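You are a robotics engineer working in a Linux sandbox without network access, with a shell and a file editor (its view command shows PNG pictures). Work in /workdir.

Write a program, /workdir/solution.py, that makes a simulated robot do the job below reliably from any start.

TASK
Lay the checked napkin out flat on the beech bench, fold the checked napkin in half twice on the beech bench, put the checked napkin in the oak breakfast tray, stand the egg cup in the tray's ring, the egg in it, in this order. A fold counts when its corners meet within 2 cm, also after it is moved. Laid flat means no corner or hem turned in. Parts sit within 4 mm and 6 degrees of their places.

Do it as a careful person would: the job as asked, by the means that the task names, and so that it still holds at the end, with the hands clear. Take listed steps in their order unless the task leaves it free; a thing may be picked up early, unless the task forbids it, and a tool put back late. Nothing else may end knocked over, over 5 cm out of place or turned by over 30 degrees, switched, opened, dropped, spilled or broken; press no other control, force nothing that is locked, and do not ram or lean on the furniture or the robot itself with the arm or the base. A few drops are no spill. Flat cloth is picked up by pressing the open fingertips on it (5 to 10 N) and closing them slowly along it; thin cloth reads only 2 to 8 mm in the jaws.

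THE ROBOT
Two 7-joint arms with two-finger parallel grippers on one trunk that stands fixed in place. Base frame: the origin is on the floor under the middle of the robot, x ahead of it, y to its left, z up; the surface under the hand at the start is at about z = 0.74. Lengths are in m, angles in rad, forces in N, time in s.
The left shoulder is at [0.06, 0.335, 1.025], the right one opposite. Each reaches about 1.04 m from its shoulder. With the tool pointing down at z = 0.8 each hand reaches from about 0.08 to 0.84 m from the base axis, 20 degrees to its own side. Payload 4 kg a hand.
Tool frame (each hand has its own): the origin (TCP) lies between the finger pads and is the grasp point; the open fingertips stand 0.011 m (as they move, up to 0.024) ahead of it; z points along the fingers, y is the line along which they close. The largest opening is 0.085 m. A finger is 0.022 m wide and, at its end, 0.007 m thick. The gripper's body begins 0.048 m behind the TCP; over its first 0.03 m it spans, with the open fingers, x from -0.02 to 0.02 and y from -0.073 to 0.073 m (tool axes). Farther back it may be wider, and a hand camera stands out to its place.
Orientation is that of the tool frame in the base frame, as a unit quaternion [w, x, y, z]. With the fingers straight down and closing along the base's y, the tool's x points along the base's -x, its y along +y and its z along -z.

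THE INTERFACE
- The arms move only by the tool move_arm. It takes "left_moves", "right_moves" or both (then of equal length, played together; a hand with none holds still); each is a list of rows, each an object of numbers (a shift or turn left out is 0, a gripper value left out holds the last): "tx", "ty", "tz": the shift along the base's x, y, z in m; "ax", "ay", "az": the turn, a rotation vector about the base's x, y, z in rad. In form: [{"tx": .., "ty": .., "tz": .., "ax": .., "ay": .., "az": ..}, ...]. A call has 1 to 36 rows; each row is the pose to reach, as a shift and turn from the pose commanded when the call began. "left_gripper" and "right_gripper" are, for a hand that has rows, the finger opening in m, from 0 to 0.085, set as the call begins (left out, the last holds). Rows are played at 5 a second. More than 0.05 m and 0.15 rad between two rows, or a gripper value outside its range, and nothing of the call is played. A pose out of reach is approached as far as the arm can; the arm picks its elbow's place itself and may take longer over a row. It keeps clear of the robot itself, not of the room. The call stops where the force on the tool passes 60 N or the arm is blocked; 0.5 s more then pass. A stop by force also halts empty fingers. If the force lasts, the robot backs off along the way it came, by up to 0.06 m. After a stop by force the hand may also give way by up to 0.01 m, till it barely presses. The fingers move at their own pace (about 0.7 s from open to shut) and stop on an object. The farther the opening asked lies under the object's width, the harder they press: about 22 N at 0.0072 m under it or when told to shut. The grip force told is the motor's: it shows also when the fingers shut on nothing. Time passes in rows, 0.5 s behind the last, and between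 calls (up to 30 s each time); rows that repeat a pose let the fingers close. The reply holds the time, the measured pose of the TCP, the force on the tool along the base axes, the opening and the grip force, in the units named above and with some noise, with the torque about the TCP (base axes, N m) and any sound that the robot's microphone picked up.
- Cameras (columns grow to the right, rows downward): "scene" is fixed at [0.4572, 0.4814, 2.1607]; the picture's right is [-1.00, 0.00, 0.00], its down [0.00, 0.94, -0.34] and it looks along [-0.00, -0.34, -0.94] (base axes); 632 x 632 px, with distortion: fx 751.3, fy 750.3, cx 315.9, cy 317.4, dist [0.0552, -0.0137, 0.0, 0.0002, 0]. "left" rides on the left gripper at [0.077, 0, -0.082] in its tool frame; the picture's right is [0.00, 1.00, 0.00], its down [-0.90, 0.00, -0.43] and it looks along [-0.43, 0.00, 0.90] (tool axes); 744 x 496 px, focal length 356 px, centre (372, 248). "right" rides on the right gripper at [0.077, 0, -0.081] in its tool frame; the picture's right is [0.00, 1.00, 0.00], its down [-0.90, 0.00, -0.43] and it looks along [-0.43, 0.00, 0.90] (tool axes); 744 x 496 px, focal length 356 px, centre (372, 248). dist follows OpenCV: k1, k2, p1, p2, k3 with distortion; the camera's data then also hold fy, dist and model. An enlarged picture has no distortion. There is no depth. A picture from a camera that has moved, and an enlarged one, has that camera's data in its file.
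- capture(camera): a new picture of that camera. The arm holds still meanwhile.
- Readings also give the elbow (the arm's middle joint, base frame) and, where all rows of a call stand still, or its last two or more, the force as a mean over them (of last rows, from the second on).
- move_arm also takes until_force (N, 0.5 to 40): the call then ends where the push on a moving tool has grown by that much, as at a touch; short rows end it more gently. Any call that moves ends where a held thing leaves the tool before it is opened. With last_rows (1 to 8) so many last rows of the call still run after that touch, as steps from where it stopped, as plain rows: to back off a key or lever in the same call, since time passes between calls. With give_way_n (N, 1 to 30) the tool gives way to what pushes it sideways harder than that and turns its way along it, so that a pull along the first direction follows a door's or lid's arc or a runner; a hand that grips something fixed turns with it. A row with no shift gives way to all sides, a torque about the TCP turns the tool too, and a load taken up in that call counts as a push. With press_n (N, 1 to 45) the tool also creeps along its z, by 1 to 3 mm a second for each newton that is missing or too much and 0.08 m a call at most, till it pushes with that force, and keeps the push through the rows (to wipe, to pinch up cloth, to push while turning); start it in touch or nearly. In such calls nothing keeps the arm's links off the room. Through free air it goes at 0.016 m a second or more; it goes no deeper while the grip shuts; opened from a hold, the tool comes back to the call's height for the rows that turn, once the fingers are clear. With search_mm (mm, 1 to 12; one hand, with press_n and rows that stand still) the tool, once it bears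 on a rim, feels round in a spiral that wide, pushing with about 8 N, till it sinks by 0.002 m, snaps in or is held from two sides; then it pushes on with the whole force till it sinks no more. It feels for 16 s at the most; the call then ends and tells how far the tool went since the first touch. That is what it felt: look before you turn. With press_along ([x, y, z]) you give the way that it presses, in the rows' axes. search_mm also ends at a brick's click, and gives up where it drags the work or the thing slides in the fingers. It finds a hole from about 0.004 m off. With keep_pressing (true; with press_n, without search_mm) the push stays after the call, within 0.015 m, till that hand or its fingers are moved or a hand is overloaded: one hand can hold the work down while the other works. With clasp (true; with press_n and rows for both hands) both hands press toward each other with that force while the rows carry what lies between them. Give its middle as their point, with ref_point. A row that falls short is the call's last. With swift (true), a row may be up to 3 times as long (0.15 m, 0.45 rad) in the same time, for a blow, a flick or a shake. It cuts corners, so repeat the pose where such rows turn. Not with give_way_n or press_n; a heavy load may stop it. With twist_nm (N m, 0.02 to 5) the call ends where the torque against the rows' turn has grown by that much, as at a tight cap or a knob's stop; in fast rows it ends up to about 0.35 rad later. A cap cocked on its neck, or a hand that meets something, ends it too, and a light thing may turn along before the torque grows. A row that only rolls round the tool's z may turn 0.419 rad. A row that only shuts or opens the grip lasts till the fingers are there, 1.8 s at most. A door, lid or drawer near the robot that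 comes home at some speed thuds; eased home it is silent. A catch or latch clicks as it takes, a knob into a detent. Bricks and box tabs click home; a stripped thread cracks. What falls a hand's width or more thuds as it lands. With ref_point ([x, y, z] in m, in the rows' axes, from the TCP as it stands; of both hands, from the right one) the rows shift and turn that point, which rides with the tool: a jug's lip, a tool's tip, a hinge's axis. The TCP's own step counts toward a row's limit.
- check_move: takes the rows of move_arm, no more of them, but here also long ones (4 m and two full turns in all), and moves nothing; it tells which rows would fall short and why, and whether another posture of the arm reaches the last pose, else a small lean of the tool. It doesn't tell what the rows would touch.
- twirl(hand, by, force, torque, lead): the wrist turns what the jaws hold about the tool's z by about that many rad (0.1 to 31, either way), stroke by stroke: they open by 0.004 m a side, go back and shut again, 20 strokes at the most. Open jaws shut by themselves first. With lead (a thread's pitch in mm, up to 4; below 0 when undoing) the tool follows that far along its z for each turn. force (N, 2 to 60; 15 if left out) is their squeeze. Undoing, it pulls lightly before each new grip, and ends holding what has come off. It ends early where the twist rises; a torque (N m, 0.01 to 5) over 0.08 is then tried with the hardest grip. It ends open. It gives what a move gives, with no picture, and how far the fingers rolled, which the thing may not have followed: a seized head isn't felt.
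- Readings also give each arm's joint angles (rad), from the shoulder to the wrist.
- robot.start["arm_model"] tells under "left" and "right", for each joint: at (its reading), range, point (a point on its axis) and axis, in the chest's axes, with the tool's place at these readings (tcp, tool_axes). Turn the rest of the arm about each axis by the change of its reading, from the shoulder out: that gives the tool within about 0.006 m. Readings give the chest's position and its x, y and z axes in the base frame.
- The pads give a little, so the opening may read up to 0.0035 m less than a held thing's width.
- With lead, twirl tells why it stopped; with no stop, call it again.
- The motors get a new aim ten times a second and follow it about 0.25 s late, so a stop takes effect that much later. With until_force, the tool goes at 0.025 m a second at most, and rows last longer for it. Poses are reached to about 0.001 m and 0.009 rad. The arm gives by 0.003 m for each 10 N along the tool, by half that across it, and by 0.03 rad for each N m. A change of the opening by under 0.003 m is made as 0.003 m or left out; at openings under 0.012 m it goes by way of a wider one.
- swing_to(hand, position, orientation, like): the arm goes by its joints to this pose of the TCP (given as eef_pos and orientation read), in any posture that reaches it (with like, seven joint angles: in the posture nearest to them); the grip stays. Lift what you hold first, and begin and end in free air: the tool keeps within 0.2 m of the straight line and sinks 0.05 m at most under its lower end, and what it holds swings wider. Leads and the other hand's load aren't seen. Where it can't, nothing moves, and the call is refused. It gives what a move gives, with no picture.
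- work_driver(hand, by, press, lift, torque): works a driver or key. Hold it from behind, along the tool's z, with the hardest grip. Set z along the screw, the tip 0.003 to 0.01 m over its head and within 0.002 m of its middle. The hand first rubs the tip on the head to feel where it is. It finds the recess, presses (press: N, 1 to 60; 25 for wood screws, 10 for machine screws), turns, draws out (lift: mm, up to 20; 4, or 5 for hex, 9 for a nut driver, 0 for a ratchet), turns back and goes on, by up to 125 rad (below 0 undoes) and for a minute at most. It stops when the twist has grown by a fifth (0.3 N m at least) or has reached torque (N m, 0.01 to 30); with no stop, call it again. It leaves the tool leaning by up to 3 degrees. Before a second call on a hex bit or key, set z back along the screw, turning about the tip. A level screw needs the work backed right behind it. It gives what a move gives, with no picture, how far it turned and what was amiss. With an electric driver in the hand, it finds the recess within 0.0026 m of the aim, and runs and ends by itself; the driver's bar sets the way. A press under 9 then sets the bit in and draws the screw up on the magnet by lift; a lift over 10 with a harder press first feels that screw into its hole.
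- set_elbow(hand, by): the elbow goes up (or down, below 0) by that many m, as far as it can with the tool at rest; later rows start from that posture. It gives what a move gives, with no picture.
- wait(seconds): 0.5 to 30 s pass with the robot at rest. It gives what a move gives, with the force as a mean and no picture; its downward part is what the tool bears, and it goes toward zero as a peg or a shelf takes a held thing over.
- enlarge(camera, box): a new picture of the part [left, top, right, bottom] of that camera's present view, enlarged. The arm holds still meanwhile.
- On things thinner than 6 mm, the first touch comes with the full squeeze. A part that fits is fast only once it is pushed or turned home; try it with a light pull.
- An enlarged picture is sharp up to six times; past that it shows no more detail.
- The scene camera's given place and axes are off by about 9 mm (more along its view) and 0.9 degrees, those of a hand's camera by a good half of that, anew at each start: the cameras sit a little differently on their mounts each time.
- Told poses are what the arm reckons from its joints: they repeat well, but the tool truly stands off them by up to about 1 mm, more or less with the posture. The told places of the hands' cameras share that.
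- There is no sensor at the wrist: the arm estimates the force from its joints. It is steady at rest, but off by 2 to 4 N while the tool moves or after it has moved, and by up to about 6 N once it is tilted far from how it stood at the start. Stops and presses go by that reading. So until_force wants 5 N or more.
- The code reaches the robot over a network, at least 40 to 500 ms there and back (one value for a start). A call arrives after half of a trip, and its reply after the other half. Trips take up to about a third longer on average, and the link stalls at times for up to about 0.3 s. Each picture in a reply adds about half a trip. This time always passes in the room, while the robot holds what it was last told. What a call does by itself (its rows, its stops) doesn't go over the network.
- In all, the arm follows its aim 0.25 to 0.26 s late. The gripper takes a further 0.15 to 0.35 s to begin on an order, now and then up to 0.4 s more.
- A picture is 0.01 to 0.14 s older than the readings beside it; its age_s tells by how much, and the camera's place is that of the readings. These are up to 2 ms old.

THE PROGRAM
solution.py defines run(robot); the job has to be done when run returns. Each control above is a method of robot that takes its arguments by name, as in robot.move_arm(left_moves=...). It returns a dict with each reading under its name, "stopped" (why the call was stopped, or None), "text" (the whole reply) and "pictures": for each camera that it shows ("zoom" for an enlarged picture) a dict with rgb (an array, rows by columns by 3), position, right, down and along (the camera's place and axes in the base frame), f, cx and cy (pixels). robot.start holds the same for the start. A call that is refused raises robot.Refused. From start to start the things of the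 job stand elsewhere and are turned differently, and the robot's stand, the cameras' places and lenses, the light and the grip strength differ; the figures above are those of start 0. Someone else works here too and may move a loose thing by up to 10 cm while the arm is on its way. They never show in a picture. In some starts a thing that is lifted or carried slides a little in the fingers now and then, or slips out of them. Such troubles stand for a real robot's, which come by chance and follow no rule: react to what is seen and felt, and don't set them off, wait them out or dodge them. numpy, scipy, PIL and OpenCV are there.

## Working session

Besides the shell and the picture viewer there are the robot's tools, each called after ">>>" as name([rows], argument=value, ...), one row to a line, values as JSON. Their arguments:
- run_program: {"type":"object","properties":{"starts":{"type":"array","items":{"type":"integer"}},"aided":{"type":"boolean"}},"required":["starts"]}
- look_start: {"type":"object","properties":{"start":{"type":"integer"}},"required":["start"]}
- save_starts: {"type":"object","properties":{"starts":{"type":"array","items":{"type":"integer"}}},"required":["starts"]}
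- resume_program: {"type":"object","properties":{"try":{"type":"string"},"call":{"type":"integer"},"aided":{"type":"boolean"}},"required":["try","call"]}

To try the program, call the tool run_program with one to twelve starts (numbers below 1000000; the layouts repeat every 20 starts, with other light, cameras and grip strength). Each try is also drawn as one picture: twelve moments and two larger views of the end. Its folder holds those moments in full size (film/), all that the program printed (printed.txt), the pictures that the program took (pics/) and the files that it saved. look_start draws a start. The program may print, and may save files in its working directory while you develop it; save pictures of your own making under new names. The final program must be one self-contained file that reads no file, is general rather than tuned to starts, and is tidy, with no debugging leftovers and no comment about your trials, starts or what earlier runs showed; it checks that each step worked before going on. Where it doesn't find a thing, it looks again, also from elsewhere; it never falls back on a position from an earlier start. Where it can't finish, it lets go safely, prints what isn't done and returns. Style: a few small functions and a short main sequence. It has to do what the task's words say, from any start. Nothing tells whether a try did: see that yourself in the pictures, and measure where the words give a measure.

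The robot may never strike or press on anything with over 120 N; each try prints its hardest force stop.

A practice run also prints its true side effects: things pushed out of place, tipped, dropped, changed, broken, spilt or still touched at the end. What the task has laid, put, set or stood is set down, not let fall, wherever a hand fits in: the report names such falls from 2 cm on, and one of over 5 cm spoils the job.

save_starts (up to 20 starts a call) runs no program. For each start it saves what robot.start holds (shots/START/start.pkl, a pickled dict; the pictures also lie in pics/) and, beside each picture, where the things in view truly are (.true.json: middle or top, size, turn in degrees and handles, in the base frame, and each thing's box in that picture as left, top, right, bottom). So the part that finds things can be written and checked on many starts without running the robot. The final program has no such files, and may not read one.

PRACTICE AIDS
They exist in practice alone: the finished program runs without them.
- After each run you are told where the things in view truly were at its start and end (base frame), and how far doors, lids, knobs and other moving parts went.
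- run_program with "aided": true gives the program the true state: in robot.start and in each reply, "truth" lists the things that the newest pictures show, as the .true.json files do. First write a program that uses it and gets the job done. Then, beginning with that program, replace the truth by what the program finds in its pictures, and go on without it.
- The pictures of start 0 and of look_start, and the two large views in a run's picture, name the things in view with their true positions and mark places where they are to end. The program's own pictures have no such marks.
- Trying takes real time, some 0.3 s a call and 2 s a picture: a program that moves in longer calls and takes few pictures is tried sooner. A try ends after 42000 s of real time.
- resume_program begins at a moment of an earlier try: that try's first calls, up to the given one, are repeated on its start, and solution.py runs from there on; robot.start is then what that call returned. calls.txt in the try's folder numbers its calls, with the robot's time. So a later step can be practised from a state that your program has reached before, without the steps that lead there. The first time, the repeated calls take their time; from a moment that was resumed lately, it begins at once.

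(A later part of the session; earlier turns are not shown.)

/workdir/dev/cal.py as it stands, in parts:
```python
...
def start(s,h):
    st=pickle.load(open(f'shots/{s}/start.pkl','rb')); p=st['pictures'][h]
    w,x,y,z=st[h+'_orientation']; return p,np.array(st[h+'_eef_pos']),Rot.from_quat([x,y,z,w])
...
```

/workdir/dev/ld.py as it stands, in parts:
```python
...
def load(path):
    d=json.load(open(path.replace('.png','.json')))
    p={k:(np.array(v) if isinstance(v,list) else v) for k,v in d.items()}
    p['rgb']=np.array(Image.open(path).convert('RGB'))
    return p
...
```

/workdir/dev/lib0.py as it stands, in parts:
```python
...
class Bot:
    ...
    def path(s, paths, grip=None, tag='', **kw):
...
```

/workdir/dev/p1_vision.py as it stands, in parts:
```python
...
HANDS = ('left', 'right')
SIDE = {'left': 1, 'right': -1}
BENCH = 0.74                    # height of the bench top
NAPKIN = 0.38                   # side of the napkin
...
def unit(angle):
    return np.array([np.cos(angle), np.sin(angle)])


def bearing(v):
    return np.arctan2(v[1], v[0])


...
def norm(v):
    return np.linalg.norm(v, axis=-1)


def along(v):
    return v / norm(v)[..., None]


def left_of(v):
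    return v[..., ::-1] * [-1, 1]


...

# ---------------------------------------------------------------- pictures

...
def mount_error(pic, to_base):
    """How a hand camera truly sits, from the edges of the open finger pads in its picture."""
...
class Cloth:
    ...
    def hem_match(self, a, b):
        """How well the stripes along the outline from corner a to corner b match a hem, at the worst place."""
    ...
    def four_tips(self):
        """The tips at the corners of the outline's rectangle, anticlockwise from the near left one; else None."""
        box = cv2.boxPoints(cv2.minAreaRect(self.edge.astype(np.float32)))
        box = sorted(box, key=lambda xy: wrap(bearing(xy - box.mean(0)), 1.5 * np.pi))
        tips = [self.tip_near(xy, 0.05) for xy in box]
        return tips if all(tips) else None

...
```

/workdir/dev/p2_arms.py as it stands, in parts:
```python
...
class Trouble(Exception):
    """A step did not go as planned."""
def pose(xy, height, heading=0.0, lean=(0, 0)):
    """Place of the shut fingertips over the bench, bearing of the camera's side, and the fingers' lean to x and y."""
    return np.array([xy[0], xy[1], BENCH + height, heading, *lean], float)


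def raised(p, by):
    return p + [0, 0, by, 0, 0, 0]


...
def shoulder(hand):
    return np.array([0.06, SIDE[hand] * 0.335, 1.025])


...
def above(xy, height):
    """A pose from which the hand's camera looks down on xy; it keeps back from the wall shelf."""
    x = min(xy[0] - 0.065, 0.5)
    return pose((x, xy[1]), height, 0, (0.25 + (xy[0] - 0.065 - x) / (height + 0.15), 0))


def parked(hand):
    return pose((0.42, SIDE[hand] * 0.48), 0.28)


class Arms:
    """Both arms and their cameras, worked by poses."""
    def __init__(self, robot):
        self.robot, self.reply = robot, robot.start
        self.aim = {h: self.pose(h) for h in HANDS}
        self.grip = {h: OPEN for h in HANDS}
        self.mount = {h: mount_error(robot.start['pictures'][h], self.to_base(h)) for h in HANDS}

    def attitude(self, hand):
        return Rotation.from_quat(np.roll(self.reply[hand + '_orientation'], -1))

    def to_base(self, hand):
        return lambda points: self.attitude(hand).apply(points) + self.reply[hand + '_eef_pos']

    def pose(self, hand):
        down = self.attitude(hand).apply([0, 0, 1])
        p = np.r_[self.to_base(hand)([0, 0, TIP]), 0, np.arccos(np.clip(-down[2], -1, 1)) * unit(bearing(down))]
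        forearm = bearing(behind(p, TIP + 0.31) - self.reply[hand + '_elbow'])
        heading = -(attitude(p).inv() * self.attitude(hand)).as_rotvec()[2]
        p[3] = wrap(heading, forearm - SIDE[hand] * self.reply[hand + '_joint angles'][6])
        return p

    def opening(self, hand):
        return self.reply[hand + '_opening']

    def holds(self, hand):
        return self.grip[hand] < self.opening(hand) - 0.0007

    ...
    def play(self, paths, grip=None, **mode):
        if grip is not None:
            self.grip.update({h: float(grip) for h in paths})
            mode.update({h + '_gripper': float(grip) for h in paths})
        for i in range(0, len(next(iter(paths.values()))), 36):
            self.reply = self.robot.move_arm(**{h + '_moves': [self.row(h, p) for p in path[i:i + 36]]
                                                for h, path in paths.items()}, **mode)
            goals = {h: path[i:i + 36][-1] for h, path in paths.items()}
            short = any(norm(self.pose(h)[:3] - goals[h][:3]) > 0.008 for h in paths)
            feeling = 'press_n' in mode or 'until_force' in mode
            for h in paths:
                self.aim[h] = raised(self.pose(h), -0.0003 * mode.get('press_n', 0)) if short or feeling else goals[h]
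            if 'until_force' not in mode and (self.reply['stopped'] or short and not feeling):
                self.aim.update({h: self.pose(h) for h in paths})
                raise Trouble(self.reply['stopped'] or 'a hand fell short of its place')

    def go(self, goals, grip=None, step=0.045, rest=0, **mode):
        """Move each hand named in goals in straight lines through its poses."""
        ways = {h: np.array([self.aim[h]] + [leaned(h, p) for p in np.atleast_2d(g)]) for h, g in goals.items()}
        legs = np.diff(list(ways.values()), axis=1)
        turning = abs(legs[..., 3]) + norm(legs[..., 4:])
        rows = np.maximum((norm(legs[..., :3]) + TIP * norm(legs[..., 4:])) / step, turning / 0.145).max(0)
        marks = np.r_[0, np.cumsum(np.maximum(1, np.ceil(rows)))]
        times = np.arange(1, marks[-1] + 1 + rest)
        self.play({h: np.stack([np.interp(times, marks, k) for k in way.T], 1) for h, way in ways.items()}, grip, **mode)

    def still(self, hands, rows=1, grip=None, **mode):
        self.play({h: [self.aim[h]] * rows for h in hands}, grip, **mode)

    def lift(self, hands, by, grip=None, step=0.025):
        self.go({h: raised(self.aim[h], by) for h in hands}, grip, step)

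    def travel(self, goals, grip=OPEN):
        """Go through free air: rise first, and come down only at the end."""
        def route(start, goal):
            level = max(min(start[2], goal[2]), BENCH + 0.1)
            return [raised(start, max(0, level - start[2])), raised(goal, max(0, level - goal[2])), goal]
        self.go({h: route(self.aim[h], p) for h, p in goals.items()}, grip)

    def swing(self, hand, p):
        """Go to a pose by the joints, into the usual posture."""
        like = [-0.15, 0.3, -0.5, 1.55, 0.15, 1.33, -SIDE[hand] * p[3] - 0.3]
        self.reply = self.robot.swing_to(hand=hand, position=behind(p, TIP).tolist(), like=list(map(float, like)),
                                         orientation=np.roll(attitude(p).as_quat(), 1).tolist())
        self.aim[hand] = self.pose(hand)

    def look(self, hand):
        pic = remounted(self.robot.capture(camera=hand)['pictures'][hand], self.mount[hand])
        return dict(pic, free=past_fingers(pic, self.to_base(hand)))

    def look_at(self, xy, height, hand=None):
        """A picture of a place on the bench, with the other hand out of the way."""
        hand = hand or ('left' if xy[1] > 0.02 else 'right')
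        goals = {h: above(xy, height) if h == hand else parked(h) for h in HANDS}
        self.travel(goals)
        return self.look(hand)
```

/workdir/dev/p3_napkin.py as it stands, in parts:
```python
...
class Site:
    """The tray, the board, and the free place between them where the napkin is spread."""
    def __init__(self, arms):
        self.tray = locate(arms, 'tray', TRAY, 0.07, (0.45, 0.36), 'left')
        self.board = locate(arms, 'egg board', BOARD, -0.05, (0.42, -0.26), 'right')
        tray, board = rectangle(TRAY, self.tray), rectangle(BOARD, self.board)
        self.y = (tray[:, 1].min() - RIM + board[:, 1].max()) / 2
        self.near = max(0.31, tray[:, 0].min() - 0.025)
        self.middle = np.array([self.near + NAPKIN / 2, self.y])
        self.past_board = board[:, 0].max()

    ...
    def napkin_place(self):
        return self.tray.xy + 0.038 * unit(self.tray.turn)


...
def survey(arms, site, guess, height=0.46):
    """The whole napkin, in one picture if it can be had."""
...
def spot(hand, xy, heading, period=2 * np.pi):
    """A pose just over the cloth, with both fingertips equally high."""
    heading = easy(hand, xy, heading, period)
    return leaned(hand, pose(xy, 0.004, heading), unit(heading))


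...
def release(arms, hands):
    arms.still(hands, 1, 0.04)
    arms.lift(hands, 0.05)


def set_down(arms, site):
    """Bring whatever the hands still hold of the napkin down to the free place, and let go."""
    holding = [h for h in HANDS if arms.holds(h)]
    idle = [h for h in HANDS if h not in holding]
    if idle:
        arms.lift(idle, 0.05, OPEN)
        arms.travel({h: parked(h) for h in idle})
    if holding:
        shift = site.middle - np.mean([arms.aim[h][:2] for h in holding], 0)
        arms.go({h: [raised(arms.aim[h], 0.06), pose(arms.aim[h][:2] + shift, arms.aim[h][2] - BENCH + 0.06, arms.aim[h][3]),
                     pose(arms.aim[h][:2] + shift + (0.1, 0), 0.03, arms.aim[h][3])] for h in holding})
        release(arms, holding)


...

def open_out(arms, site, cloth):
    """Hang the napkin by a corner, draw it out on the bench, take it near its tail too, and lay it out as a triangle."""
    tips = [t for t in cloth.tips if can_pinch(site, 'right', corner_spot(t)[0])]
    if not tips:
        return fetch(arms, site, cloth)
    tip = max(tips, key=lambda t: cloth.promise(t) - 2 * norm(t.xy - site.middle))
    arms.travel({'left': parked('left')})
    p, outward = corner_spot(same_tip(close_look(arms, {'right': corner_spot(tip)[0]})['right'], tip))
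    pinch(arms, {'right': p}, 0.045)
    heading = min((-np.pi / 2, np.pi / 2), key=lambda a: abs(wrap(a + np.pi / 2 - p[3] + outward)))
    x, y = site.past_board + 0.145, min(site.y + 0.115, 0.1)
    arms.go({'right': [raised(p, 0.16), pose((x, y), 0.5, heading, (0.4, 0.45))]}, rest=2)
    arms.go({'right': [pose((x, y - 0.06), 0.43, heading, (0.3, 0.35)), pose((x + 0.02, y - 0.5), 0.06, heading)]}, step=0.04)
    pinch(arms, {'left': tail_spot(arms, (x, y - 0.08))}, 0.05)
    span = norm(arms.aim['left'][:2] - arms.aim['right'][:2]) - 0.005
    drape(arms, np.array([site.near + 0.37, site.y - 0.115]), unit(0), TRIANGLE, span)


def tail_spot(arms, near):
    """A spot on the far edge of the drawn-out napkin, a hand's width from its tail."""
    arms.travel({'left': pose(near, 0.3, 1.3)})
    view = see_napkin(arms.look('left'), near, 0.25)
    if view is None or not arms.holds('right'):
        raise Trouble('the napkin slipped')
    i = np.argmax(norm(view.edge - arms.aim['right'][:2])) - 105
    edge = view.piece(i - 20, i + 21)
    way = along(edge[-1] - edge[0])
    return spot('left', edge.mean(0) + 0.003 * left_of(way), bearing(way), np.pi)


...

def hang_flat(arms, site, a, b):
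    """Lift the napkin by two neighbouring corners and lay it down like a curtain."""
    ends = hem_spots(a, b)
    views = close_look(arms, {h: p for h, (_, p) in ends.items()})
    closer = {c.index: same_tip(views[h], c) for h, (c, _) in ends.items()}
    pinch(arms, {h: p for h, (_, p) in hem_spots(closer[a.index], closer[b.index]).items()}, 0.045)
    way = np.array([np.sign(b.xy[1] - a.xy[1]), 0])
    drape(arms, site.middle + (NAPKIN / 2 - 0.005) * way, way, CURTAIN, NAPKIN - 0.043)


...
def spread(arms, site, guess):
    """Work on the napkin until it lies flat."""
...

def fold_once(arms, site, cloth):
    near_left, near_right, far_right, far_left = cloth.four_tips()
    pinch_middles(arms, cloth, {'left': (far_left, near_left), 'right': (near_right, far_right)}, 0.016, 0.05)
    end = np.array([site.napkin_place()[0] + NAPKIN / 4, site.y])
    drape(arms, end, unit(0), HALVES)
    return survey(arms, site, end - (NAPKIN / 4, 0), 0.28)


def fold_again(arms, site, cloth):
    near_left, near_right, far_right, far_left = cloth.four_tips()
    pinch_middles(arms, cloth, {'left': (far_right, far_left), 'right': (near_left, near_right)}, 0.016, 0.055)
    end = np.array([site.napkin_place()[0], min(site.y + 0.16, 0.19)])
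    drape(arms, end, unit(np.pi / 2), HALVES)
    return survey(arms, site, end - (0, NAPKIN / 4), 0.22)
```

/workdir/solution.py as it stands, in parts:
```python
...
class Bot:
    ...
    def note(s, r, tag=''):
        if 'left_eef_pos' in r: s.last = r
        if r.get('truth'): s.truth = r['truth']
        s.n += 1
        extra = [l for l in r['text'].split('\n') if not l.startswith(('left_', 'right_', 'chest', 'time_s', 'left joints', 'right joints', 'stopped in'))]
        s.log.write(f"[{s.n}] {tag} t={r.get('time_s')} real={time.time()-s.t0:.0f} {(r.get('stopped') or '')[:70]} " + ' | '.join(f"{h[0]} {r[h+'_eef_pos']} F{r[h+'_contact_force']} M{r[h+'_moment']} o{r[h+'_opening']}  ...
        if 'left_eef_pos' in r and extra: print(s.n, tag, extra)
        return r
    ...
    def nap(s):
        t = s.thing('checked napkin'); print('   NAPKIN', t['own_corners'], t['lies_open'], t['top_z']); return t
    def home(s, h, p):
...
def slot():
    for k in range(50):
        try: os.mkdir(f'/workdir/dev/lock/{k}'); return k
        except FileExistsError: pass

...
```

```bash
cd /workdir; python3 - <<'E'
s=open('dev/p2_arms.py').read()
old=s[s.index("            goals = {h: path[i:i + 36][-1]"):s.index("    def go(self")]
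new='''            self.aim.update({h: raised(self.pose(h), -0.0003 * mode.get('press_n', 0)) for h in paths})
            if 'until_force' in mode:
                return
            if self.reply['stopped']:
                raise Trouble(self.reply['stopped'])
            if 'press_n' not in mode and any(norm(self.aim[h][:3] - paths[h][:i + 36][-1][:3]) > 0.008 for h in paths):
                raise Trouble('a hand fell short of its place')

'''
s=s.replace(old,new)
s=s.replace("return self.grip[hand] < self.opening(hand) - 0.0007","return self.grip[hand] == 0 and self.opening(hand) > 0.0007")
s=s.replace("self.go({h: route(self.aim[h], p) for h, p in goals.items()}, grip)","self.go({h: route(self.aim[h], p) for h, p in goals.items()}, grip, rest=1)")
s=s.replace('''        goals = {h: above(xy, height) if h == hand else parked(h) for h in HANDS}
        self.travel(goals)
        return self.look(hand)''','''        self.travel({h: above(xy, height) if h == hand else parked(h) for h in HANDS})
        return self.look(hand)''')
s=s.replace('''        self.mount = {h: mount_error(robot.start['pictures'][h], self.to_base(h)) for h in HANDS}
''','''        self.mount = {h: mount_error(robot.start['pictures'][h], self.to_base(h)) for h in HANDS}
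        for hand in HANDS:
            if self.reply[hand + '_joint angles'][2] > 0:
                self.swing(hand, parked(hand))
''')
open('dev/p2_arms.py','w').write(s)
s=open('dev/p3_napkin.py').read()
s=s.replace('''    if holding:
        shift''','''    if holding and max(arms.aim[h][2] for h in holding) < BENCH + 0.045:
        arms.go({h: pose(arms.aim[h], 0.012, arms.aim[h][3], arms.aim[h][4:]) for h in holding})
    elif holding:
        shift''').replace('''0.03, arms.aim[h][3])] for h in holding})
        release(arms, holding)''','''0.03, arms.aim[h][3])] for h in holding})
    if holding:
        release(arms, holding)''')
s=s.replace("arms.travel({'left': pose(near, 0.3, 1.3)})","arms.travel({'left': above(near, 0.32)})")
s=s.replace("tail_spot(arms, (x, y - 0.08))","tail_spot(arms, (x - 0.03, y - 0.08))")
s=s.replace("min(site.y + 0.16, 0.19)","min(site.y + 0.16, 0.24)")
open('dev/p3_napkin.py','w').write(s)
E
cat > dev/log.py <<'E'


# ================= DEV
import time, json, pickle, traceback
class Logged:
    def __init__(s, robot, limit=400):
        s.r = robot; s.start = robot.start; s.Refused = robot.Refused; s.n = 0; s.t0 = time.time(); s.log = open('log.txt', 'w'); s.limit = limit
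        s.truth = {t['name'] + ('' if 'centre' in t else ' top'): t for t in robot.start.get('truth') or []}; s.t = robot.start['time_s']; s.tb = s.t
    def __getattr__(s, name):
        def call(**k):
            if s.t - s.tb > s.limit: raise SystemError('time limit')
            r = getattr(s.r, name)(**k); s.n += 1; s.t = r.get('time_s') or s.t
            extra = [l for l in r['text'].split('\n') if not l.startswith(('left_', 'right_', 'chest', 'time_s', 'left joints', 'right joints', 'stopped in'))]
            fr = [f.name for f in traceback.extract_stack()[:-1] if f.filename.endswith('solution.py') and f.name not in ('play', 'run', 'wrapped')]
            args = {a: (len(v) if isinstance(v, list) and a.endswith('moves') else v) for a, v in k.items()}
            s.log.write(f"[{s.n}] {'>'.join(fr[-3:])} t={s.t} real={time.time()-s.t0:.0f} {args} {(r.get('stopped') or '')[:90]} " + ' | '.join(f"{h[0]} {r[h+'_eef_pos']} F{r[h+'_contact_force']} o{r[h+'_opening']} g{r[h+'_grip_force']} q7 {r[h+'_joint angles'][6]}" for h in HANDS if h+'_eef_pos' in r) + str(extra if 'left_eef_pos' in r and extra else '') + '\n')
            if 'left_eef_pos' in r and (extra or r.get('stopped')): print(f'  [{s.n}]', fr[-3:], r.get('stopped'), extra)
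            for t in r.get('truth') or []:
                key = t['name'] + ('' if 'centre' in t else ' top'); old = s.truth.get(key); s.truth[key] = t
                if t['name'] == 'checked napkin': s.log.write(f"      NAPKIN {(np.array(t['own_corners'])*1000).round().astype(int).tolist()} {t['lies_open']} {t['top_z']}\n")
                elif old and 'centre' in t and norm(np.subtract(old['centre'], t['centre'])) > 0.003: print(f'  [{s.n}] MOVED', key, old['centre'], t['centre'], t.get('tilt'))
            s.log.flush()
            return r
        return call
    def nap(s, tag=''):
        t = s.truth.get('checked napkin')
        if not t: print(f'[{s.n}] t={s.t}', tag); return
        K = np.array(t['own_corners']); D = norm(K[:, None] - K)
        sides = (norm(K - np.roll(K, 1, 0)) * 1000).round().astype(int).tolist()
        print(f'[{s.n}] t={s.t}', tag, (K * 1000).round().astype(int).tolist(), 'sides', sides, f'max {D.max()*1000:.0f}', t['lies_open'], t['top_z'])

def traced(name, after=None):
    f = globals()[name]
    def wrapped(*a, **k):
        if not after: R.nap('> ' + name)
        out = f(*a, **k)
        if after: after(out)
        return out
    globals()[name] = wrapped

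def describe(c):
    tips = c.four_tips(); s = f'   seen whole={c.whole} area={c.area/NAPKIN**2:.3f} tips={[((t.xy*1000).round().astype(int).tolist(), round(float(t.match),2)) for t in (tips or c.tips)]}'
    if tips:
        xy = np.array([t.xy for t in tips]); s += f' sides={(norm(xy-np.roll(xy,-1,0))*1000).round().astype(int).tolist()} hems={[round(float(c.hem_match(a,b)),2) for a,b in zip(tips,tips[1:]+tips[:1])]}'
    R.nap('survey'); print(s)

def begin(robot, limit=400):
    global R, START
    import os
    R = Logged(robot, limit); START = int(os.getcwd().split('start')[-1]) if 'start' in os.getcwd() else 0
    traced('survey', describe)
    for n in ('open_out', 'hang_flat', 'smooth', 'fetch', 'set_down', 'fold_once', 'fold_again'): traced(n)
    return R
E
cat > dev/x1.py <<'E'

def pinch_unloaded(arms, spots, opening):
    arms.go({h: [raised(p, 0.03), raised(p, -0.008)] for h, p in spots.items()}, 0.084)
    arms.still(spots, 4, press_n=9)
    for op in (0.055, 0.03, 0.015): arms.still(spots, 1, op, press_n=9)
    arms.lift(spots, 0.006); arms.still(spots, 1, 0.0)
    arms.lift(spots, 0.03, 0.0, 0.015)

def carry(arms, site, cloth, v):
    near_left, near_right, far_right, far_left = cloth.four_tips()
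    way = along(near_left.xy - far_left.xy); out = -left_of(way)
    middle = (far_left.xy + near_left.xy) / 2 - 0.006 * out
    ahead = left_of(unit(site.tray.turn)); end = site.napkin_place() + (NAPKIN / 4 - 0.003) * ahead
    if v == 2:
        spots = {'left': spot('left', far_left.xy + 0.008 * way - 0.008 * out, bearing(out)), 'right': spot('right', near_left.xy - 0.008 * way - 0.008 * out, bearing(out))}
        arms.travel({h: raised(p, 0.11) for h, p in spots.items()}, 0.045)
        pinch(arms, spots, 0.045); arms.look('left'); R.nap('pinched')
        d = end - middle; a = dict(arms.aim)
        def at(back, height): return {h: pose(a[h][:2] + d - back * ahead, height, a[h][3], (0, 0)) for h in HANDS}
        way = [at(norm(d) - 0.03, 0.1), at(0.1, 0.1), at(0.02, 0.03), at(0, 0.014)]
        arms.go({h: [w[h] for w in way] for h in HANDS}, step=0.025); arms.look('left'); R.nap('laid')
        release(arms, HANDS); return
    opening, height = {0: (0.05, 0.06), 1: (0.07, 0.12), 3: (0.05, 0.22)}[v]
    p = spot('left', middle, bearing(out))
    arms.travel({'left': raised(p, 0.11), 'right': parked('right')}); arms.look('left')
    pinch(arms, {'left': p}, opening); arms.look('left'); R.nap('pinched')
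    arms.go({'left': [pose(middle + 0.03 * ahead, height, p[3]), pose((middle + end) / 2 - 0.03 * ahead, height, p[3])]}, step=0.025); R.capture(camera='scene'); R.nap('mid')
    arms.go({'left': ([pose(end - height * ahead, height, p[3])] if v != 3 else [pose(end - 0.1 * ahead, 0.11, p[3])]) + [pose(end - 0.01 * ahead, 0.025, p[3]), pose(end, 0.014, p[3])]}, step=0.025)
    arms.look('left'); R.nap('laid')
    arms.still(['left'], 3, press_n=4)
    for share in (0.5, 1): arms.still(['left'], 1, share * opening, press_n=4)
    arms.lift(['left'], 0.05)

def run(robot):
    global pinch
    arms = Arms(begin(robot, 300)); site = Site(arms); print('site', site.tray, site.board, site.y, site.near)
    f2, v = {0: 'a2', 1: 'a0', 2: 'b2', 3: 'b1', 4: 'b0', 5: 'a1', 7: 'b3', 9: 'a2', 12: 'b0', 14: 'a3', 17: 'a0', 19: 'b1'}[START]; print('variant', f2, v)
    try:
        cloth = spread(arms, site, np.array([0.6, site.y - 0.3]))
        cloth = fold_once(arms, site, cloth)
        plain = pinch
        if f2 == 'b': pinch = pinch_unloaded
        cloth = fold_again(arms, site, cloth)
        pinch = plain
        carry(arms, site, cloth, int(v))
        survey(arms, site, site.napkin_place(), 0.24)
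    except (Trouble, SystemError) as e: print('END', e)
E
cat > dev/mock.py <<'E'
import sys, pickle, json, numpy as np, cv2, os, time
from scipy.spatial.transform import Rotation as Rot
sys.path.insert(0,'/workdir'); import solution as S
class Mock:
    class Refused(Exception): pass
    def __init__(s,k):
        s.start=pickle.load(open(f'/workdir/shots/{k}/start.pkl','rb')); s.T={t['name']+('' if 'centre' in t else ' top'):t for t in json.load(open(f'/workdir/shots/{k}/pics/000_scene.true.json'))['things']}
        s.bx,s.by,_=s.T['beech bench top']['top']; s.t=0.0
        s.p={h:np.array(s.start[h+'_eef_pos']) for h in S.HANDS}; s.R={h:Rot.from_quat(np.roll(s.start[h+'_orientation'],-1)) for h in S.HANDS}
        s.g={h:0.085 for h in S.HANDS}; s.held={h:False for h in S.HANDS}
        s.head={h:(-np.pi if s.start[h+'_joint angles'][6]*S.SIDE[h]>0 else np.pi) for h in S.HANDS}
        s.state=0; s.set(np.array([s.bx-0.13,s.by-0.42]),-np.pi/2,[(0,0),(0.12,0),(0.16,0.2),(0,0.15)]); s.n=0
    def set(s,o,a,poly): s.o,s.a,s.poly=np.array(o),a,np.array(poly,float)
    def reply(s):
        r={'time_s':round(s.t,1),'stopped':None,'text':'time_s'}
        for h in S.HANDS:
            z=s.R[h].apply([0,0,1]); w=s.p[h]-0.31*z; el=(w+S.shoulder(h))/2+[0,0,0.2]
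            r.update({h+'_eef_pos':s.p[h].round(4).tolist(),h+'_orientation':np.roll(s.R[h].as_quat(),1).tolist(),h+'_elbow':el.tolist(),h+'_opening':0.002 if s.held[h] else s.g[h],h+'_grip_force':0,h+'_contact_force':[0,0,0],
                      h+'_joint angles':[0,0,-0.5,0,0,0,round(float(S.SIDE[h]*(S.bearing(w-el)-s.head[h])),2)]})
        return r
    def swing_to(s,hand,position,orientation,like):
        s.p[hand]=np.array(position); s.R[hand]=Rot.from_quat(np.roll(orientation,-1)); s.head[hand]=0; s.t+=12; return s.reply()
    def move_arm(s,**k):
        was=dict(s.held)
        for h in S.HANDS:
            if h+'_moves' not in k: continue
            rows=np.array([[0]*6]+[[r[a] for a in ('tx','ty','tz','ax','ay','az')] for r in k[h+'_moves']]); assert len(rows)<=37
            assert np.linalg.norm(np.diff(rows[:,:3],axis=0),axis=1).max()<=0.05,'long row'
            Rs=Rot.from_rotvec(rows[:,3:]); d=(Rs[1:]*Rs[:-1].inv()); assert d.magnitude().max()<=0.15,'long turn'
            if h+'_gripper' in k:
                g=k[h+'_gripper']; s.held[h]=g==0 and (s.held[h] or s.p[h][2]<0.785 and s.g[h]>0); s.g[h]=g
            for row,R in zip(rows,Rs):
                w=s.p[h]+row[:3]-0.31*(R*s.R[h]).apply([0,0,1]); dist=np.linalg.norm(w-S.shoulder(h))
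                if not 0.22<dist<0.73: print('!! reach',h,(s.p[h]+row[:3]).round(3),round(dist,3))
            s.p[h]=s.p[h]+rows[-1,:3]; s.R[h]=Rs[-1]*s.R[h]; s.head[h]+=d.as_rotvec()[:,2].sum(); n=len(rows)
            if 'press_n' in k: s.p[h][2]=0.764
            q7=s.reply()[h+'_joint angles'][6]
            if abs(q7)>2.8: print('!! q7',h,q7)
        s.t+=0.2*n+0.4+(4 if 'press_n' in k and 0 in (k.get('left_gripper'),k.get('right_gripper')) else 0); m=(s.p['left']+s.p['right'])[:2]/2
        if s.state==0 and s.held['right'] and s.p['right'][2]>1.2: s.state=1
        if s.state==1 and s.p['right'][2]<0.85: s.state=2; s.set(s.p['right'][:2]+[-0.03,0.47],-3*np.pi/4,[(0,0),(0.25,0.05),(0.33,0.36),(0,0.2)])
        if all(was.values()) and not any(s.held.values()):
            s.state+=1
            if s.state==3: s.set(m+[-0.28,-0.02],-0.7,[(0,0),(0.38,0),(0,0.38)])
            if s.state==4: s.set(m+[0.375,0.19],np.pi,[(0,0),(0.36,0),(0.362,0.37),(0,0.38)])
            if s.state==5: s.set(m+[-0.19,-0.19],0,[(0,0),(0.19,0),(0.19,0.38),(0,0.38)])
            if s.state==6: s.set(m+[-0.095,-0.19],0,[(0,0),(0.19,0),(0.19,0.19),(0,0.19)])
        if s.state==4 and k.get('press_n')==4: s.poly=np.array([(0,0),(0.38,0),(0.38,0.38),(0,0.38)])
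        if s.state>=6 and was['left'] and not s.held['left'] and s.p['left'][1]>s.by+0.1: s.set([s.bx-0.142-0.095,s.p['left'][1]-0.19],0,[(0,0),(0.19,0),(0.19,0.19),(0,0.19)])
        return s.reply()
    def capture(s,camera):
        if camera=='scene': return {'text':'','pictures':{}}
        R=s.R[camera]; A=R.apply([[0,1,0],[-0.9026,0,-0.4305],[-0.4305,0,0.9026]]); o=s.p[camera]+R.apply([0.077,0,-0.0815])
        v,u=np.mgrid[:496,:744]+0.5; d=A[2]+((u-372)/356)[...,None]*A[0]+((v-248)/356)[...,None]*A[1]
        at=lambda z:(o+d*((z-o[2])/d[...,2:]))[...,:2]
        im=np.zeros((496,744,3))+(165,112,70); q=at(0.762)-[s.bx-0.18,s.by+0.18]; e=np.maximum(abs(q[...,0])-0.16,abs(q[...,1])-0.122)
        im[e<0.008]=(150,100,70); im[e<0]=(70,45,25); im[e<-0.006]=(140,95,65)
        b=s.T.get('egg board',{'centre':[s.bx-0.28,s.by-0.48]}); q=at(0.75)-b['centre'][:2]; im[(abs(q[...,0])<0.055)&(abs(q[...,1])<0.1)]=(205,160,100)
        q=at(0.742)-s.o; U,V=q@S.unit(s.a),q@S.unit(s.a+np.pi/2); ins=np.ones(U.shape,bool)
        for a,b in zip(s.poly,np.roll(s.poly,-1,0)): ins&=(b[0]-a[0])*(V-a[1])-(b[1]-a[1])*(U-a[0])>0
        k=((U+0.005)%0.03<0.015).astype(int)+((V+0.005)%0.03<0.015); im[ins]=np.array([(175,160,145),(165,115,103),(155,52,47)])[k][ins]
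        im=cv2.GaussianBlur(im,(0,0),0.7)+np.random.randn(496,744,3)*2; s.n+=1; im=im.clip(0,255).astype(np.uint8); cv2.imwrite(f'/tmp/mock/{s.n:02d}.png',im[...,::-1])
        return {'text':'','pictures':{camera:dict(rgb=im,position=o,right=A[0],down=A[1],along=A[2],f=356.,cx=372.,cy=248.)}}
S.mount_error=lambda *a:np.zeros(6)
k=int(sys.argv[1]); os.makedirs(f'/tmp/mock/start{k}',exist_ok=True); os.chdir(f'/tmp/mock/start{k}'); t=time.time(); S.run(Mock(k)); print('real',round(time.time()-t))
E
cat dev/p1_vision.py dev/p2_arms.py dev/p3_napkin.py dev/log.py dev/x1.py > solution.py; python3 dev/mock.py 19
```

```text
site Frame(xy=array([0.506, 0.47 ]), turn=np.float64(6.591949208711867e-16), match=0.9905354380607605) Frame(xy=array([ 0.415, -0.189]), turn=np.float64(6.591949208711867e-16), match=0.9085403680801392) 0.1255 0.3209999999999998
variant b 1
[6] t=10.6 survey
   seen whole=True area=0.166 tips=[([555, -130], 0.98), ([555, -250], 0.81), ([755, -290], 0.08), ([704, -129], 0.56)] sides=[120, 204, 168, 149] hems=[0.0, -0.97, -0.97, 0.99]
[6] t=10.6 > open_out
[31] t=64.0 survey
   seen whole=True area=0.499 tips=[([411, -10], 0.98), ([701, -254], 0.03), ([656, 281], 0.01)]
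[31] t=64.0 > open_out
[58] t=123.0 survey
   seen whole=False area=0.756 tips=[([704, -169], 0.41), ([706, 200], 0.4)]
[58] t=123.0 > open_out
[83] t=176.4 survey
   seen whole=True area=0.501 tips=[([501, 200], 0.96), ([500, -179], 0.97), ([691, -179], 0.4), ([691, 200], 0.4)] sides=[379, 191, 380, 190] hems=[0.97, 1.0, 0.43, 0.98]
[83] t=176.4 > open_out
[111] t=239.0 survey
   seen whole=True area=0.247 tips=[([597, 11], 0.39), ([597, -179], 0.92), ([786, -181], 0.46), ([786, 10], 0.49)] sides=[190, 190, 190, 189] hems=[0.95, 0.9, 0.47, 0.43]
[111] t=239.0 > open_out
[138] t=295.4 survey
   seen whole=True area=0.247 tips=[([597, 11], 0.37), ([597, -179], 0.91), ([786, -181], 0.46), ([786, 9], 0.47)] sides=[190, 189, 190, 190] hems=[0.88, 0.91, 0.48, 0.41]
[138] t=295.4 > open_out
END time limit
real 8
```

```bash
cd /workdir; sed -i 's/\[(0,0),(0.38,0),(0,0.38)\])$/[(0,0),(0.38,0),(0.1,0.38),(0,0.38)])/; s/s.set(m+\[-0.28,-0.02\],-0.7/s.set(m+[-0.28,-0.03],-0.65/' dev/mock.py; python3 dev/mock.py 19; cut -c1-150 /tmp/mock/start19/log.txt | sed 's/real=[0-9]*//; s/_moves//g; s/_gripper/G/g'| head -90
```

```text
site Frame(xy=array([0.506, 0.47 ]), turn=np.float64(6.591949208711867e-16), match=0.9906644821166992) Frame(xy=array([ 0.415, -0.189]), turn=np.float64(6.591949208711867e-16), match=0.9087811708450317) 0.1255 0.3209999999999998
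variant b 1
[6] t=10.6 survey
   seen whole=True area=0.165 tips=[([555, -129], 0.96), ([555, -251], 0.84), ([755, -289], 0.06), ([705, -130], 0.57)] sides=[122, 204, 167, 150] hems=[0.0, -0.98, -0.97, 0.99]
[6] t=10.6 > open_out
[31] t=64.0 survey
   seen whole=True area=0.631 tips=[([411, -20], 0.98), ([715, -250], 0.02), ([722, 222], 0.22), ([642, 283], 0.98)]
[31] t=64.0 > hang_flat
[46] t=94.8 survey
   seen whole=True area=0.936 tips=[([341, 316], 0.52), ([339, -55], 0.31), ([700, -65], 0.96), ([701, 316], 0.97)] sides=[370, 361, 381, 360] hems=[0.47, -0.33, 0.98, 0.99]
[46] t=94.8 > smooth
[53] t=107.2 survey
   seen whole=True area=0.999 tips=[([321, 315], 0.98), ([322, -65], 0.96), ([701, -65], 0.98), ([701, 315], 0.97)] sides=[380, 379, 380, 380] hems=[0.98, 0.99, 0.97, 0.99]
[53] t=107.2 > fold_once
[68] t=134.0 survey
   seen whole=True area=0.498 tips=[([457, 315], 0.95), ([457, -66], 0.96), ([646, -65], 0.46), ([645, 315], 0.44)] sides=[381, 189, 380, 188] hems=[0.95, 0.99, 0.47, 0.99]
[68] t=134.0 > fold_again
[85] t=162.0 survey
   seen whole=True area=0.250 tips=[([446, 247], 0.44), ([446, 57], 0.97), ([637, 56], 0.36), ([637, 246], 0.38)] sides=[190, 191, 190, 191] hems=[0.99, 0.99, 0.4, 0.44]
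[94] t=176.0 pinched
[96] t=178.4 mid
[98] t=181.0 laid
[104] t=189.0 survey
   seen whole=True area=0.249 tips=[([448, 562], 0.41), ([448, 372], 0.98), ([637, 372], 0.47), ([637, 562], 0.42)] sides=[190, 190, 190, 190] hems=[0.99, 1.0, 0.5, 0.42]
real 7
[1] look_at>travel>go t=6.0  {'left': 27, 'right': 27, 'leftG': 0.085, 'rightG': 0.085}  l [0.3791, 0.36, 1.2033] F[0,
[2] locate>look_at>look t=6.0  {'camera': 'left'}  
[3] look_at>travel>go t=8.6  {'left': 10, 'right': 10, 'leftG': 0.085, 'rightG': 0.085}  l [0.42, 0.48, 1.044] F[0, 0,
[4] locate>look_at>look t=8.6  {'camera': 'right'}  
[5] look_at>travel>go t=10.6  {'left': 7, 'right': 7, 'leftG': 0.085, 'rightG': 0.085}  l [0.42, 0.48, 1.044] F[0, 0, 
[6] survey>look_at>look t=10.6  {'camera': 'right'}  
[7] open_out>travel>go t=12.0  {'left': 4, 'leftG': 0.085}  l [0.42, 0.48, 1.044] F[0, 0, 0] o0.085 g0 q7 0.42 | r [0.4927, -0.1745
[8] close_look>travel>go t=15.0  {'left': 12, 'right': 12, 'leftG': 0.085, 'rightG': 0.085}  l [0.42, 0.48, 1.044] F[0
[9] open_out>close_look>look t=15.0  {'camera': 'right'}  
[10] open_out>pinch>go t=16.2  {'right': 3, 'rightG': 0.045}  l [0.42, 0.48, 1.044] F[0, 0, 0] o0.085 g0 q7 0.42 | r [0.5812, -0.15
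[11] open_out>pinch>still t=17.6  {'right': 4, 'press_n': 9}  l [0.42, 0.48, 1.044] F[0, 0, 0] o0.085 g0 q7 0.42 | r [0.5812, -0.156, 0.76
[12] open_out>pinch>still t=18.4  {'right': 1, 'press_n': 9, 'rightG': 0.03}  l [0.42, 0.48, 1.044] F[0, 0, 0] o0.085 g0 q7 0.42 | 
[13] open_out>pinch>still t=19.2  {'right': 1, 'press_n': 9, 'rightG': 0.015}  l [0.42, 0.48, 1.044] F[0, 0, 0] o0.085 g0 q7 0.42 |
[14] open_out>pinch>still t=24.0  {'right': 1, 'press_n': 9, 'rightG': 0.0}  l [0.42, 0.48, 1.044] F[0, 0, 0] o0.085 g0 q7 0.42 | r
[15] pinch>lift>go t=25.2  {'right': 3, 'rightG': 0.0}  l [0.42, 0.48, 1.044] F[0, 0, 0] o0.085 g0 q7 0.42 | r [0.5812, -0.156, 0.7
[16] spread>open_out>go t=31.0  {'right': 26}  l [0.42, 0.48, 1.044] F[0, 0, 0] o0.085 g0 q7 0.42 | r [0.6057, 0.0896, 1.2595] F[0, 0, 0] 
[17] spread>open_out>go t=35.2  {'right': 18}  l [0.42, 0.48, 1.044] F[0, 0, 0] o0.085 g0 q7 0.42 | r [0.635, -0.4, 0.824] F[0, 0, 0] o0.0
[18] tail_spot>travel>go t=38.6  {'left': 14, 'leftG': 0.085}  l [0.493, 0.02, 1.0829] F[0, 0, 0] o0.085 g0 q7 -0.71 | r [0.635, -0
[19] open_out>tail_spot>look t=38.6  {'camera': 'left'}  
[20] open_out>pinch>go t=41.0  {'left': 9, 'leftG': 0.05}  l [0.678, -0.0073, 0.768] F[0, 0, 0] o0.05 g0 q7 0.31 | r [0.635, -0.4, 
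[21] open_out>pinch>still t=42.4  {'left': 4, 'press_n': 9}  l [0.678, -0.0073, 0.764] F[0, 0, 0] o0.05 g0 q7 0.31 | r [0.635, -0.4, 0.824
[22] open_out>pinch>still t=43.2  {'left': 1, 'press_n': 9, 'leftG': 0.03333333333333333}  l [0.678, -0.0073, 0.764] F[0, 0, 0] o0.
[23] open_out>pinch>still t=44.0  {'left': 1, 'press_n': 9, 'leftG': 0.016666666666666666}  l [0.678, -0.0073, 0.764] F[0, 0, 0] o0
[24] open_out>pinch>still t=48.8  {'left': 1, 'press_n': 9, 'leftG': 0.0}  l [0.678, -0.0073, 0.764] F[0, 0, 0] o0.002 g0 q7 0.31 |
[25] pinch>lift>go t=50.0  {'left': 3, 'leftG': 0.0}  l [0.6776, -0.0071, 0.794] F[0, 0, 0] o0.002 g0 q7 0.31 | r [0.635, -0.4, 0.8
[26] open_out>drape>go t=54.2  {'left': 18, 'right': 18}  l [0.351, 0.2055, 1.12] F[0, 0, 0] o0.002 g0 q7 0.28 | r [0.351, -0.1845, 
[27] open_out>drape>go t=58.4  {'left': 18, 'right': 18}  l [0.691, 0.2055, 0.776] F[0, 0, 0] o0.002 g0 q7 0.5 | r [0.691, -0.1845, 
[28] drape>release>still t=59.2  {'left': 1, 'right': 1, 'leftG': 0.04, 'rightG': 0.04}  l [0.691, 0.2055, 0.776] F[0,
[29] release>lift>go t=60.4  {'left': 3, 'right': 3}  l [0.691, 0.2055, 0.826] F[0, 0, 0] o0.04 g0 q7 0.5 | r [0.691, -0.1845, 0.826
[30] look_at>travel>go t=64.0  {'left': 15, 'right': 15, 'leftG': 0.085, 'rightG': 0.085}  l [0.44, 0.1255, 1.2232] F[
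[31] survey>look_at>look t=64.0  {'camera': 'left'}  
[32] close_look>travel>go t=68.8  {'left': 21, 'right': 21, 'leftG': 0.085, 'rightG': 0.085}  l [0.6332, 0.2643, 0.878
[33] hang_flat>close_look>look t=68.8  {'camera': 'left'}  
[34] hang_flat>close_look>look t=68.8  {'camera': 'right'}  
[35] hang_flat>pinch>go t=70.0  {'left': 3, 'right': 3, 'leftG': 0.045, 'rightG': 0.045}  l [0.6328, 0.2639, 0.768] F[
[36] hang_flat>pinch>still t=71.4  {'left': 4, 'right': 4, 'press_n': 9}  l [0.6328, 0.2639, 0.764] F[0, 0, 0] o0.045 g0 q7 2.11 | r
[37] hang_flat>pinch>still t=72.2  {'left': 1, 'right': 1, 'press_n': 9, 'leftG': 0.03, 'rightG': 0.03}  l [0.6328, 0.
[38] hang_flat>pinch>still t=73.0  {'left': 1, 'right': 1, 'press_n': 9, 'leftG': 0.015, 'rightG': 0.015}  l [0.6328, 
[39] hang_flat>pinch>still t=77.8  {'left': 1, 'right': 1, 'press_n': 9, 'leftG': 0.0, 'rightG': 0.0}  l [0.6328, 0.26
[40] pinch>lift>go t=79.0  {'left': 3, 'right': 3, 'leftG': 0.0, 'rightG': 0.0}  l [0.6328, 0.2639, 0.794] F[0, 0, 0] 
[41] hang_flat>drape>go t=83.6  {'left': 20, 'right': 20}  l [0.7596, 0.294, 1.1576] F[0, 0, 0] o0.002 g0 q7 1.56 | r [0.7597, -0.04
[42] hang_flat>drape>go t=88.8  {'left': 23, 'right': 23}  l [0.326, 0.294, 0.769] F[0, 0, 0] o0.002 g0 q7 1.49 | r [0.326, -0.043, 
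[43] drape>release>still t=89.6  {'left': 1, 'right': 1, 'leftG': 0.04, 'rightG': 0.04}  l [0.326, 0.294, 0.769] F[0, 
[44] release>lift>go t=90.8  {'left': 3, 'right': 3}  l [0.326, 0.294, 0.819] F[0, 0, 0] o0.04 g0 q7 1.49 | r [0.326, -0.043, 0.819]
[45] look_at>travel>go t=94.8  {'left': 17, 'right': 17, 'leftG': 0.085, 'rightG': 0.085}  l [0.4401, 0.1255, 1.2232] 
[46] survey>look_at>look t=94.8  {'camera': 'left'}  
[47] smooth>travel>go t=98.8  {'left': 17, 'right': 17, 'leftG': 0.0, 'rightG': 0.0}  l [0.3546, 0.3016, 0.798] F[0, 0
[48] spread>smooth>go t=99.6  {'left': 1, 'right': 1}  l [0.3546, 0.3016, 0.768] F[0, 0, 0] o0.0 g0 q7 1.53 | r [0.3529, -0.0408, 0.
[49] spread>smooth>still t=100.8  {'left': 3, 'right': 3, 'press_n': 4}  l [0.3546, 0.3016, 0.764] F[0, 0, 0] o0.0 g0 q7 1.53 | r [0
[50] spread>smooth>go t=102.0  {'left': 3, 'right': 3, 'press_n': 4}  l [0.3319, 0.3054, 0.764] F[0, 0, 0] o0.0 g0 q7 1.53 | r [0.33
[51] smooth>lift>go t=103.2  {'left': 3, 'right': 3}  l [0.3319, 0.3054, 0.814] F[0, 0, 0] o0.0 g0 q7 1.53 | r [0.3313, -0.0532, 0.8
[52] look_at>travel>go t=107.2  {'left': 17, 'right': 17, 'leftG': 0.085, 'rightG': 0.085}  l [0.4401, 0.1255, 1.2233]
[53] survey>look_at>look t=107.2  {'camera': 'left'}  
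[54] close_look>travel>go t=111.0  {'left': 16, 'right': 16, 'leftG': 0.085, 'rightG': 0.085}  l [0.5108, 0.2993, 0.87
[55] pinch_middles>close_look>look t=111.0  {'camera': 'left'}  
[56] pinch_middles>close_look>look t=111.0  {'camera': 'right'}  
[57] pinch_middles>pinch>go t=112.2  {'left': 3, 'right': 3, 'leftG': 0.05, 'rightG': 0.05}  l [0.5109, 0.2992, 0.768]
[58] pinch_middles>pinch>still t=113.6  {'left': 4, 'right': 4, 'press_n': 9}  l [0.5109, 0.2992, 0.764] F[0, 0, 0] o0.05 g0 q7 -1.5
[59] pinch_middles>pinch>still t=114.4  {'left': 1, 'right': 1, 'press_n': 9, 'leftG': 0.03333333333333333, 'rightG': 
[60] pinch_middles>pinch>still t=115.2  {'left': 1, 'right': 1, 'press_n': 9, 'leftG': 0.016666666666666666, 'rightG':
[61] pinch_middles>pinch>still t=120.0  {'left': 1, 'right': 1, 'press_n': 9, 'leftG': 0.0, 'rightG': 0.0}  l [0.5109,
[62] pinch>lift>go t=121.2  {'left': 3, 'right': 3, 'leftG': 0.0, 'rightG': 0.0}  l [0.5109, 0.2992, 0.794] F[0, 0, 0]
[63] fold_once>drape>go t=124.0  {'left': 11, 'right': 11}  l [0.369, 0.2992, 0.97] F[0, 0, 0] o0.002 g0 q7 -1.59 | r [0.369, -0.048
[64] fold_once>drape>go t=127.6  {'left': 15, 'right': 15}  l [0.6479, 0.2992, 0.7683] F[0, 0, 0] o0.002 g0 q7 -1.52 | r [0.6447, -0
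[65] drape>release>still t=128.4  {'left': 1, 'right': 1, 'leftG': 0.04, 'rightG': 0.04}  l [0.6479, 0.2992, 0.7683] F
[66] release>lift>go t=129.6  {'left': 3, 'right': 3}  l [0.6479, 0.2992, 0.8183] F[0, 0, 0] o0.04 g0 q7 -1.52 | r [0.6443, -0.0503,
[67] look_at>travel>go t=134.0  {'left': 19, 'right': 19, 'leftG': 0.085, 'rightG': 0.085}  l [0.4731, 0.1255, 1.0432]
[68] survey>look_at>look t=134.0  {'camera': 'left'}  
[69] close_look>travel>go t=139.8  {'left': 26, 'right': 26, 'leftG': 0.085, 'rightG': 0.085}  l [0.6312, 0.1247, 0.87
[70] pinch_middles>close_look>look t=139.8  {'camera': 'left'}  
[71] pinch_middles>close_look>look t=139.8  {'camera': 'right'}  
[72] pinch_middles>pinch_unloaded>go t=141.0  {'left': 3, 'right': 3, 'leftG': 0.084, 'rightG': 0.084}  l [0.6318, 0.1
[73] pinch_middles>pinch_unloaded>still t=142.4  {'left': 4, 'right': 4, 'press_n': 9}  l [0.6318, 0.1246, 0.764] F[0, 0, 0] o0.084 
[74] pinch_middles>pinch_unloaded>still t=143.2  {'left': 1, 'right': 1, 'press_n': 9, 'leftG': 0.055, 'rightG': 0.055
[75] pinch_middles>pinch_unloaded>still t=144.0  {'left': 1, 'right': 1, 'press_n': 9, 'leftG': 0.03, 'rightG': 0.03} 
[76] pinch_middles>pinch_unloaded>still t=144.8  {'left': 1, 'right': 1, 'press_n': 9, 'leftG': 0.015, 'rightG': 0.015
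[77] pinch_unloaded>lift>go t=145.6  {'left': 1, 'right': 1}  l [0.6318, 0.1246, 0.77] F[0, 0, 0] o0.015 g0 q7 -0.27 | r [0.4708, 0.
[78] pinch_middles>pinch_unloaded>still t=146.4  {'left': 1, 'right': 1, 'leftG': 0.0, 'rightG': 0.0}  l [0.6318, 0.12
[79] pinch_unloaded>lift>go t=147.6  {'left': 3, 'right': 3, 'leftG': 0.0, 'rightG': 0.0}  l [0.6318, 0.1246, 0.8] F[0
[80] fold_again>drape>go t=150.4  {'left': 11, 'right': 11}  l [0.6228, -0.0289, 0.97] F[0, 0, 0] o0.002 g0 q7 -0.49 | r [0.4636, -0
[81] fold_again>drape>go t=154.0  {'left': 15, 'right': 15}  l [0.6245, 0.2493, 0.768] F[0, 0, 0] o0.002 g0 q7 0.12 | r [0.4594, 0.2
[82] drape>release>still t=154.8  {'left': 1, 'right': 1, 'leftG': 0.04, 'rightG': 0.04}  l [0.6245, 0.2493, 0.768] F[
[83] release>lift>go t=156.0  {'left': 3, 'right': 3}  l [0.6245, 0.2493, 0.818] F[0, 0, 0] o0.04 g0 q7 0.12 | r [0.4592, 0.2433, 0.
[84] look_at>travel>go t=162.0  {'left': 27, 'right': 27, 'leftG': 0.085, 'rightG': 0.085}  l [0.473, 0.145, 0.9833] F
[85] survey>look_at>look t=162.0  {'camera': 'left'}  
[86] carry>travel>go t=165.8  {'left': 16, 'right': 16, 'leftG': 0.085, 'rightG': 0.085}  l [0.5416, 0.2405, 0.878] F[
[87] carry>look t=165.8  {'camera': 'left'}  
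[88] carry>pinch>go t=167.0  {'left': 3, 'leftG': 0.07}  l [0.5416, 0.2405, 0.768] F[0, 0, 0] o0.07 g0 q7 -1.74 | r [0.42, -0.48, 1
[89] carry>pinch>still t=168.4  {'left': 4, 'press_n': 9}  l [0.5416, 0.2405, 0.764] F[0, 0, 0] o0.07 g0 q7 -1.74 | r [0.42, -0.48, 1.044]
[90] carry>pinch>still t=169.2  {'left': 1, 'press_n': 9, 'leftG': 0.04666666666666667}  l [0.5416, 0.2405, 0.764] F[0, 0, 0] o0.04
```

```bash
cd /workdir; sed -i 's/tray\[:, 0\].min() - 0.025)/tray[:, 0].min() - 0.03)/' dev/p3_napkin.py; cat dev/p1_vision.py dev/p2_arms.py dev/p3_napkin.py dev/log.py dev/x1.py > solution.py; for s in 0 1 2 3 4 5 7 9 12 14 17; do echo "== $s $(python3 dev/mock.py $s 2>&1 | grep -E '!!|END|Error|real|variant|spreading' | tr '\n' ' ' | cut -c1-400)"; done; python3 - <<'E'
import json
print([(s,[t['top'][:2] for t in json.load(open(f'/workdir/shots/{s}/pics/000_scene.true.json'))['things'] if t['name']=='beech bench'][0]) for s in range(20)])
E
```

```text
== 0 variant a 2 real 7 
== 1 variant a 0 real 7 
== 2 variant b 2 real 7 
== 3 variant b 1 real 7 
== 4 variant b 0 real 7 
== 5 variant a 1 real 7 
== 7 variant b 3 real 7 
== 9 variant a 2 real 7 
== 12 variant b 0 real 7 
== 14 variant a 3 real 7 
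== 17 variant a 0 real 7 
[(0, [0.685, 0.14]), (1, [0.685, 0.24]), (2, [0.585, 0.19]), (3, [0.685, 0.19]), (4, [0.685, 0.29]), (5, [0.685, 0.19]), (6, [0.585, 0.24]), (7, [0.585, 0.24]), (8, [0.585, 0.19]), (9, [0.635, 0.09]), (10, [0.685, 0.19]), (11, [0.635, 0.09]), (12, [0.635, 0.14]), (13, [0.685, 0.14]), (14, [0.585, 0.19]), (15, [0.585, 0.24]), (16, [0.685, 0.19]), (17, [0.685, 0.19]), (18, [0.635, 0.09]), (19, [0.685, 0.29])]
```

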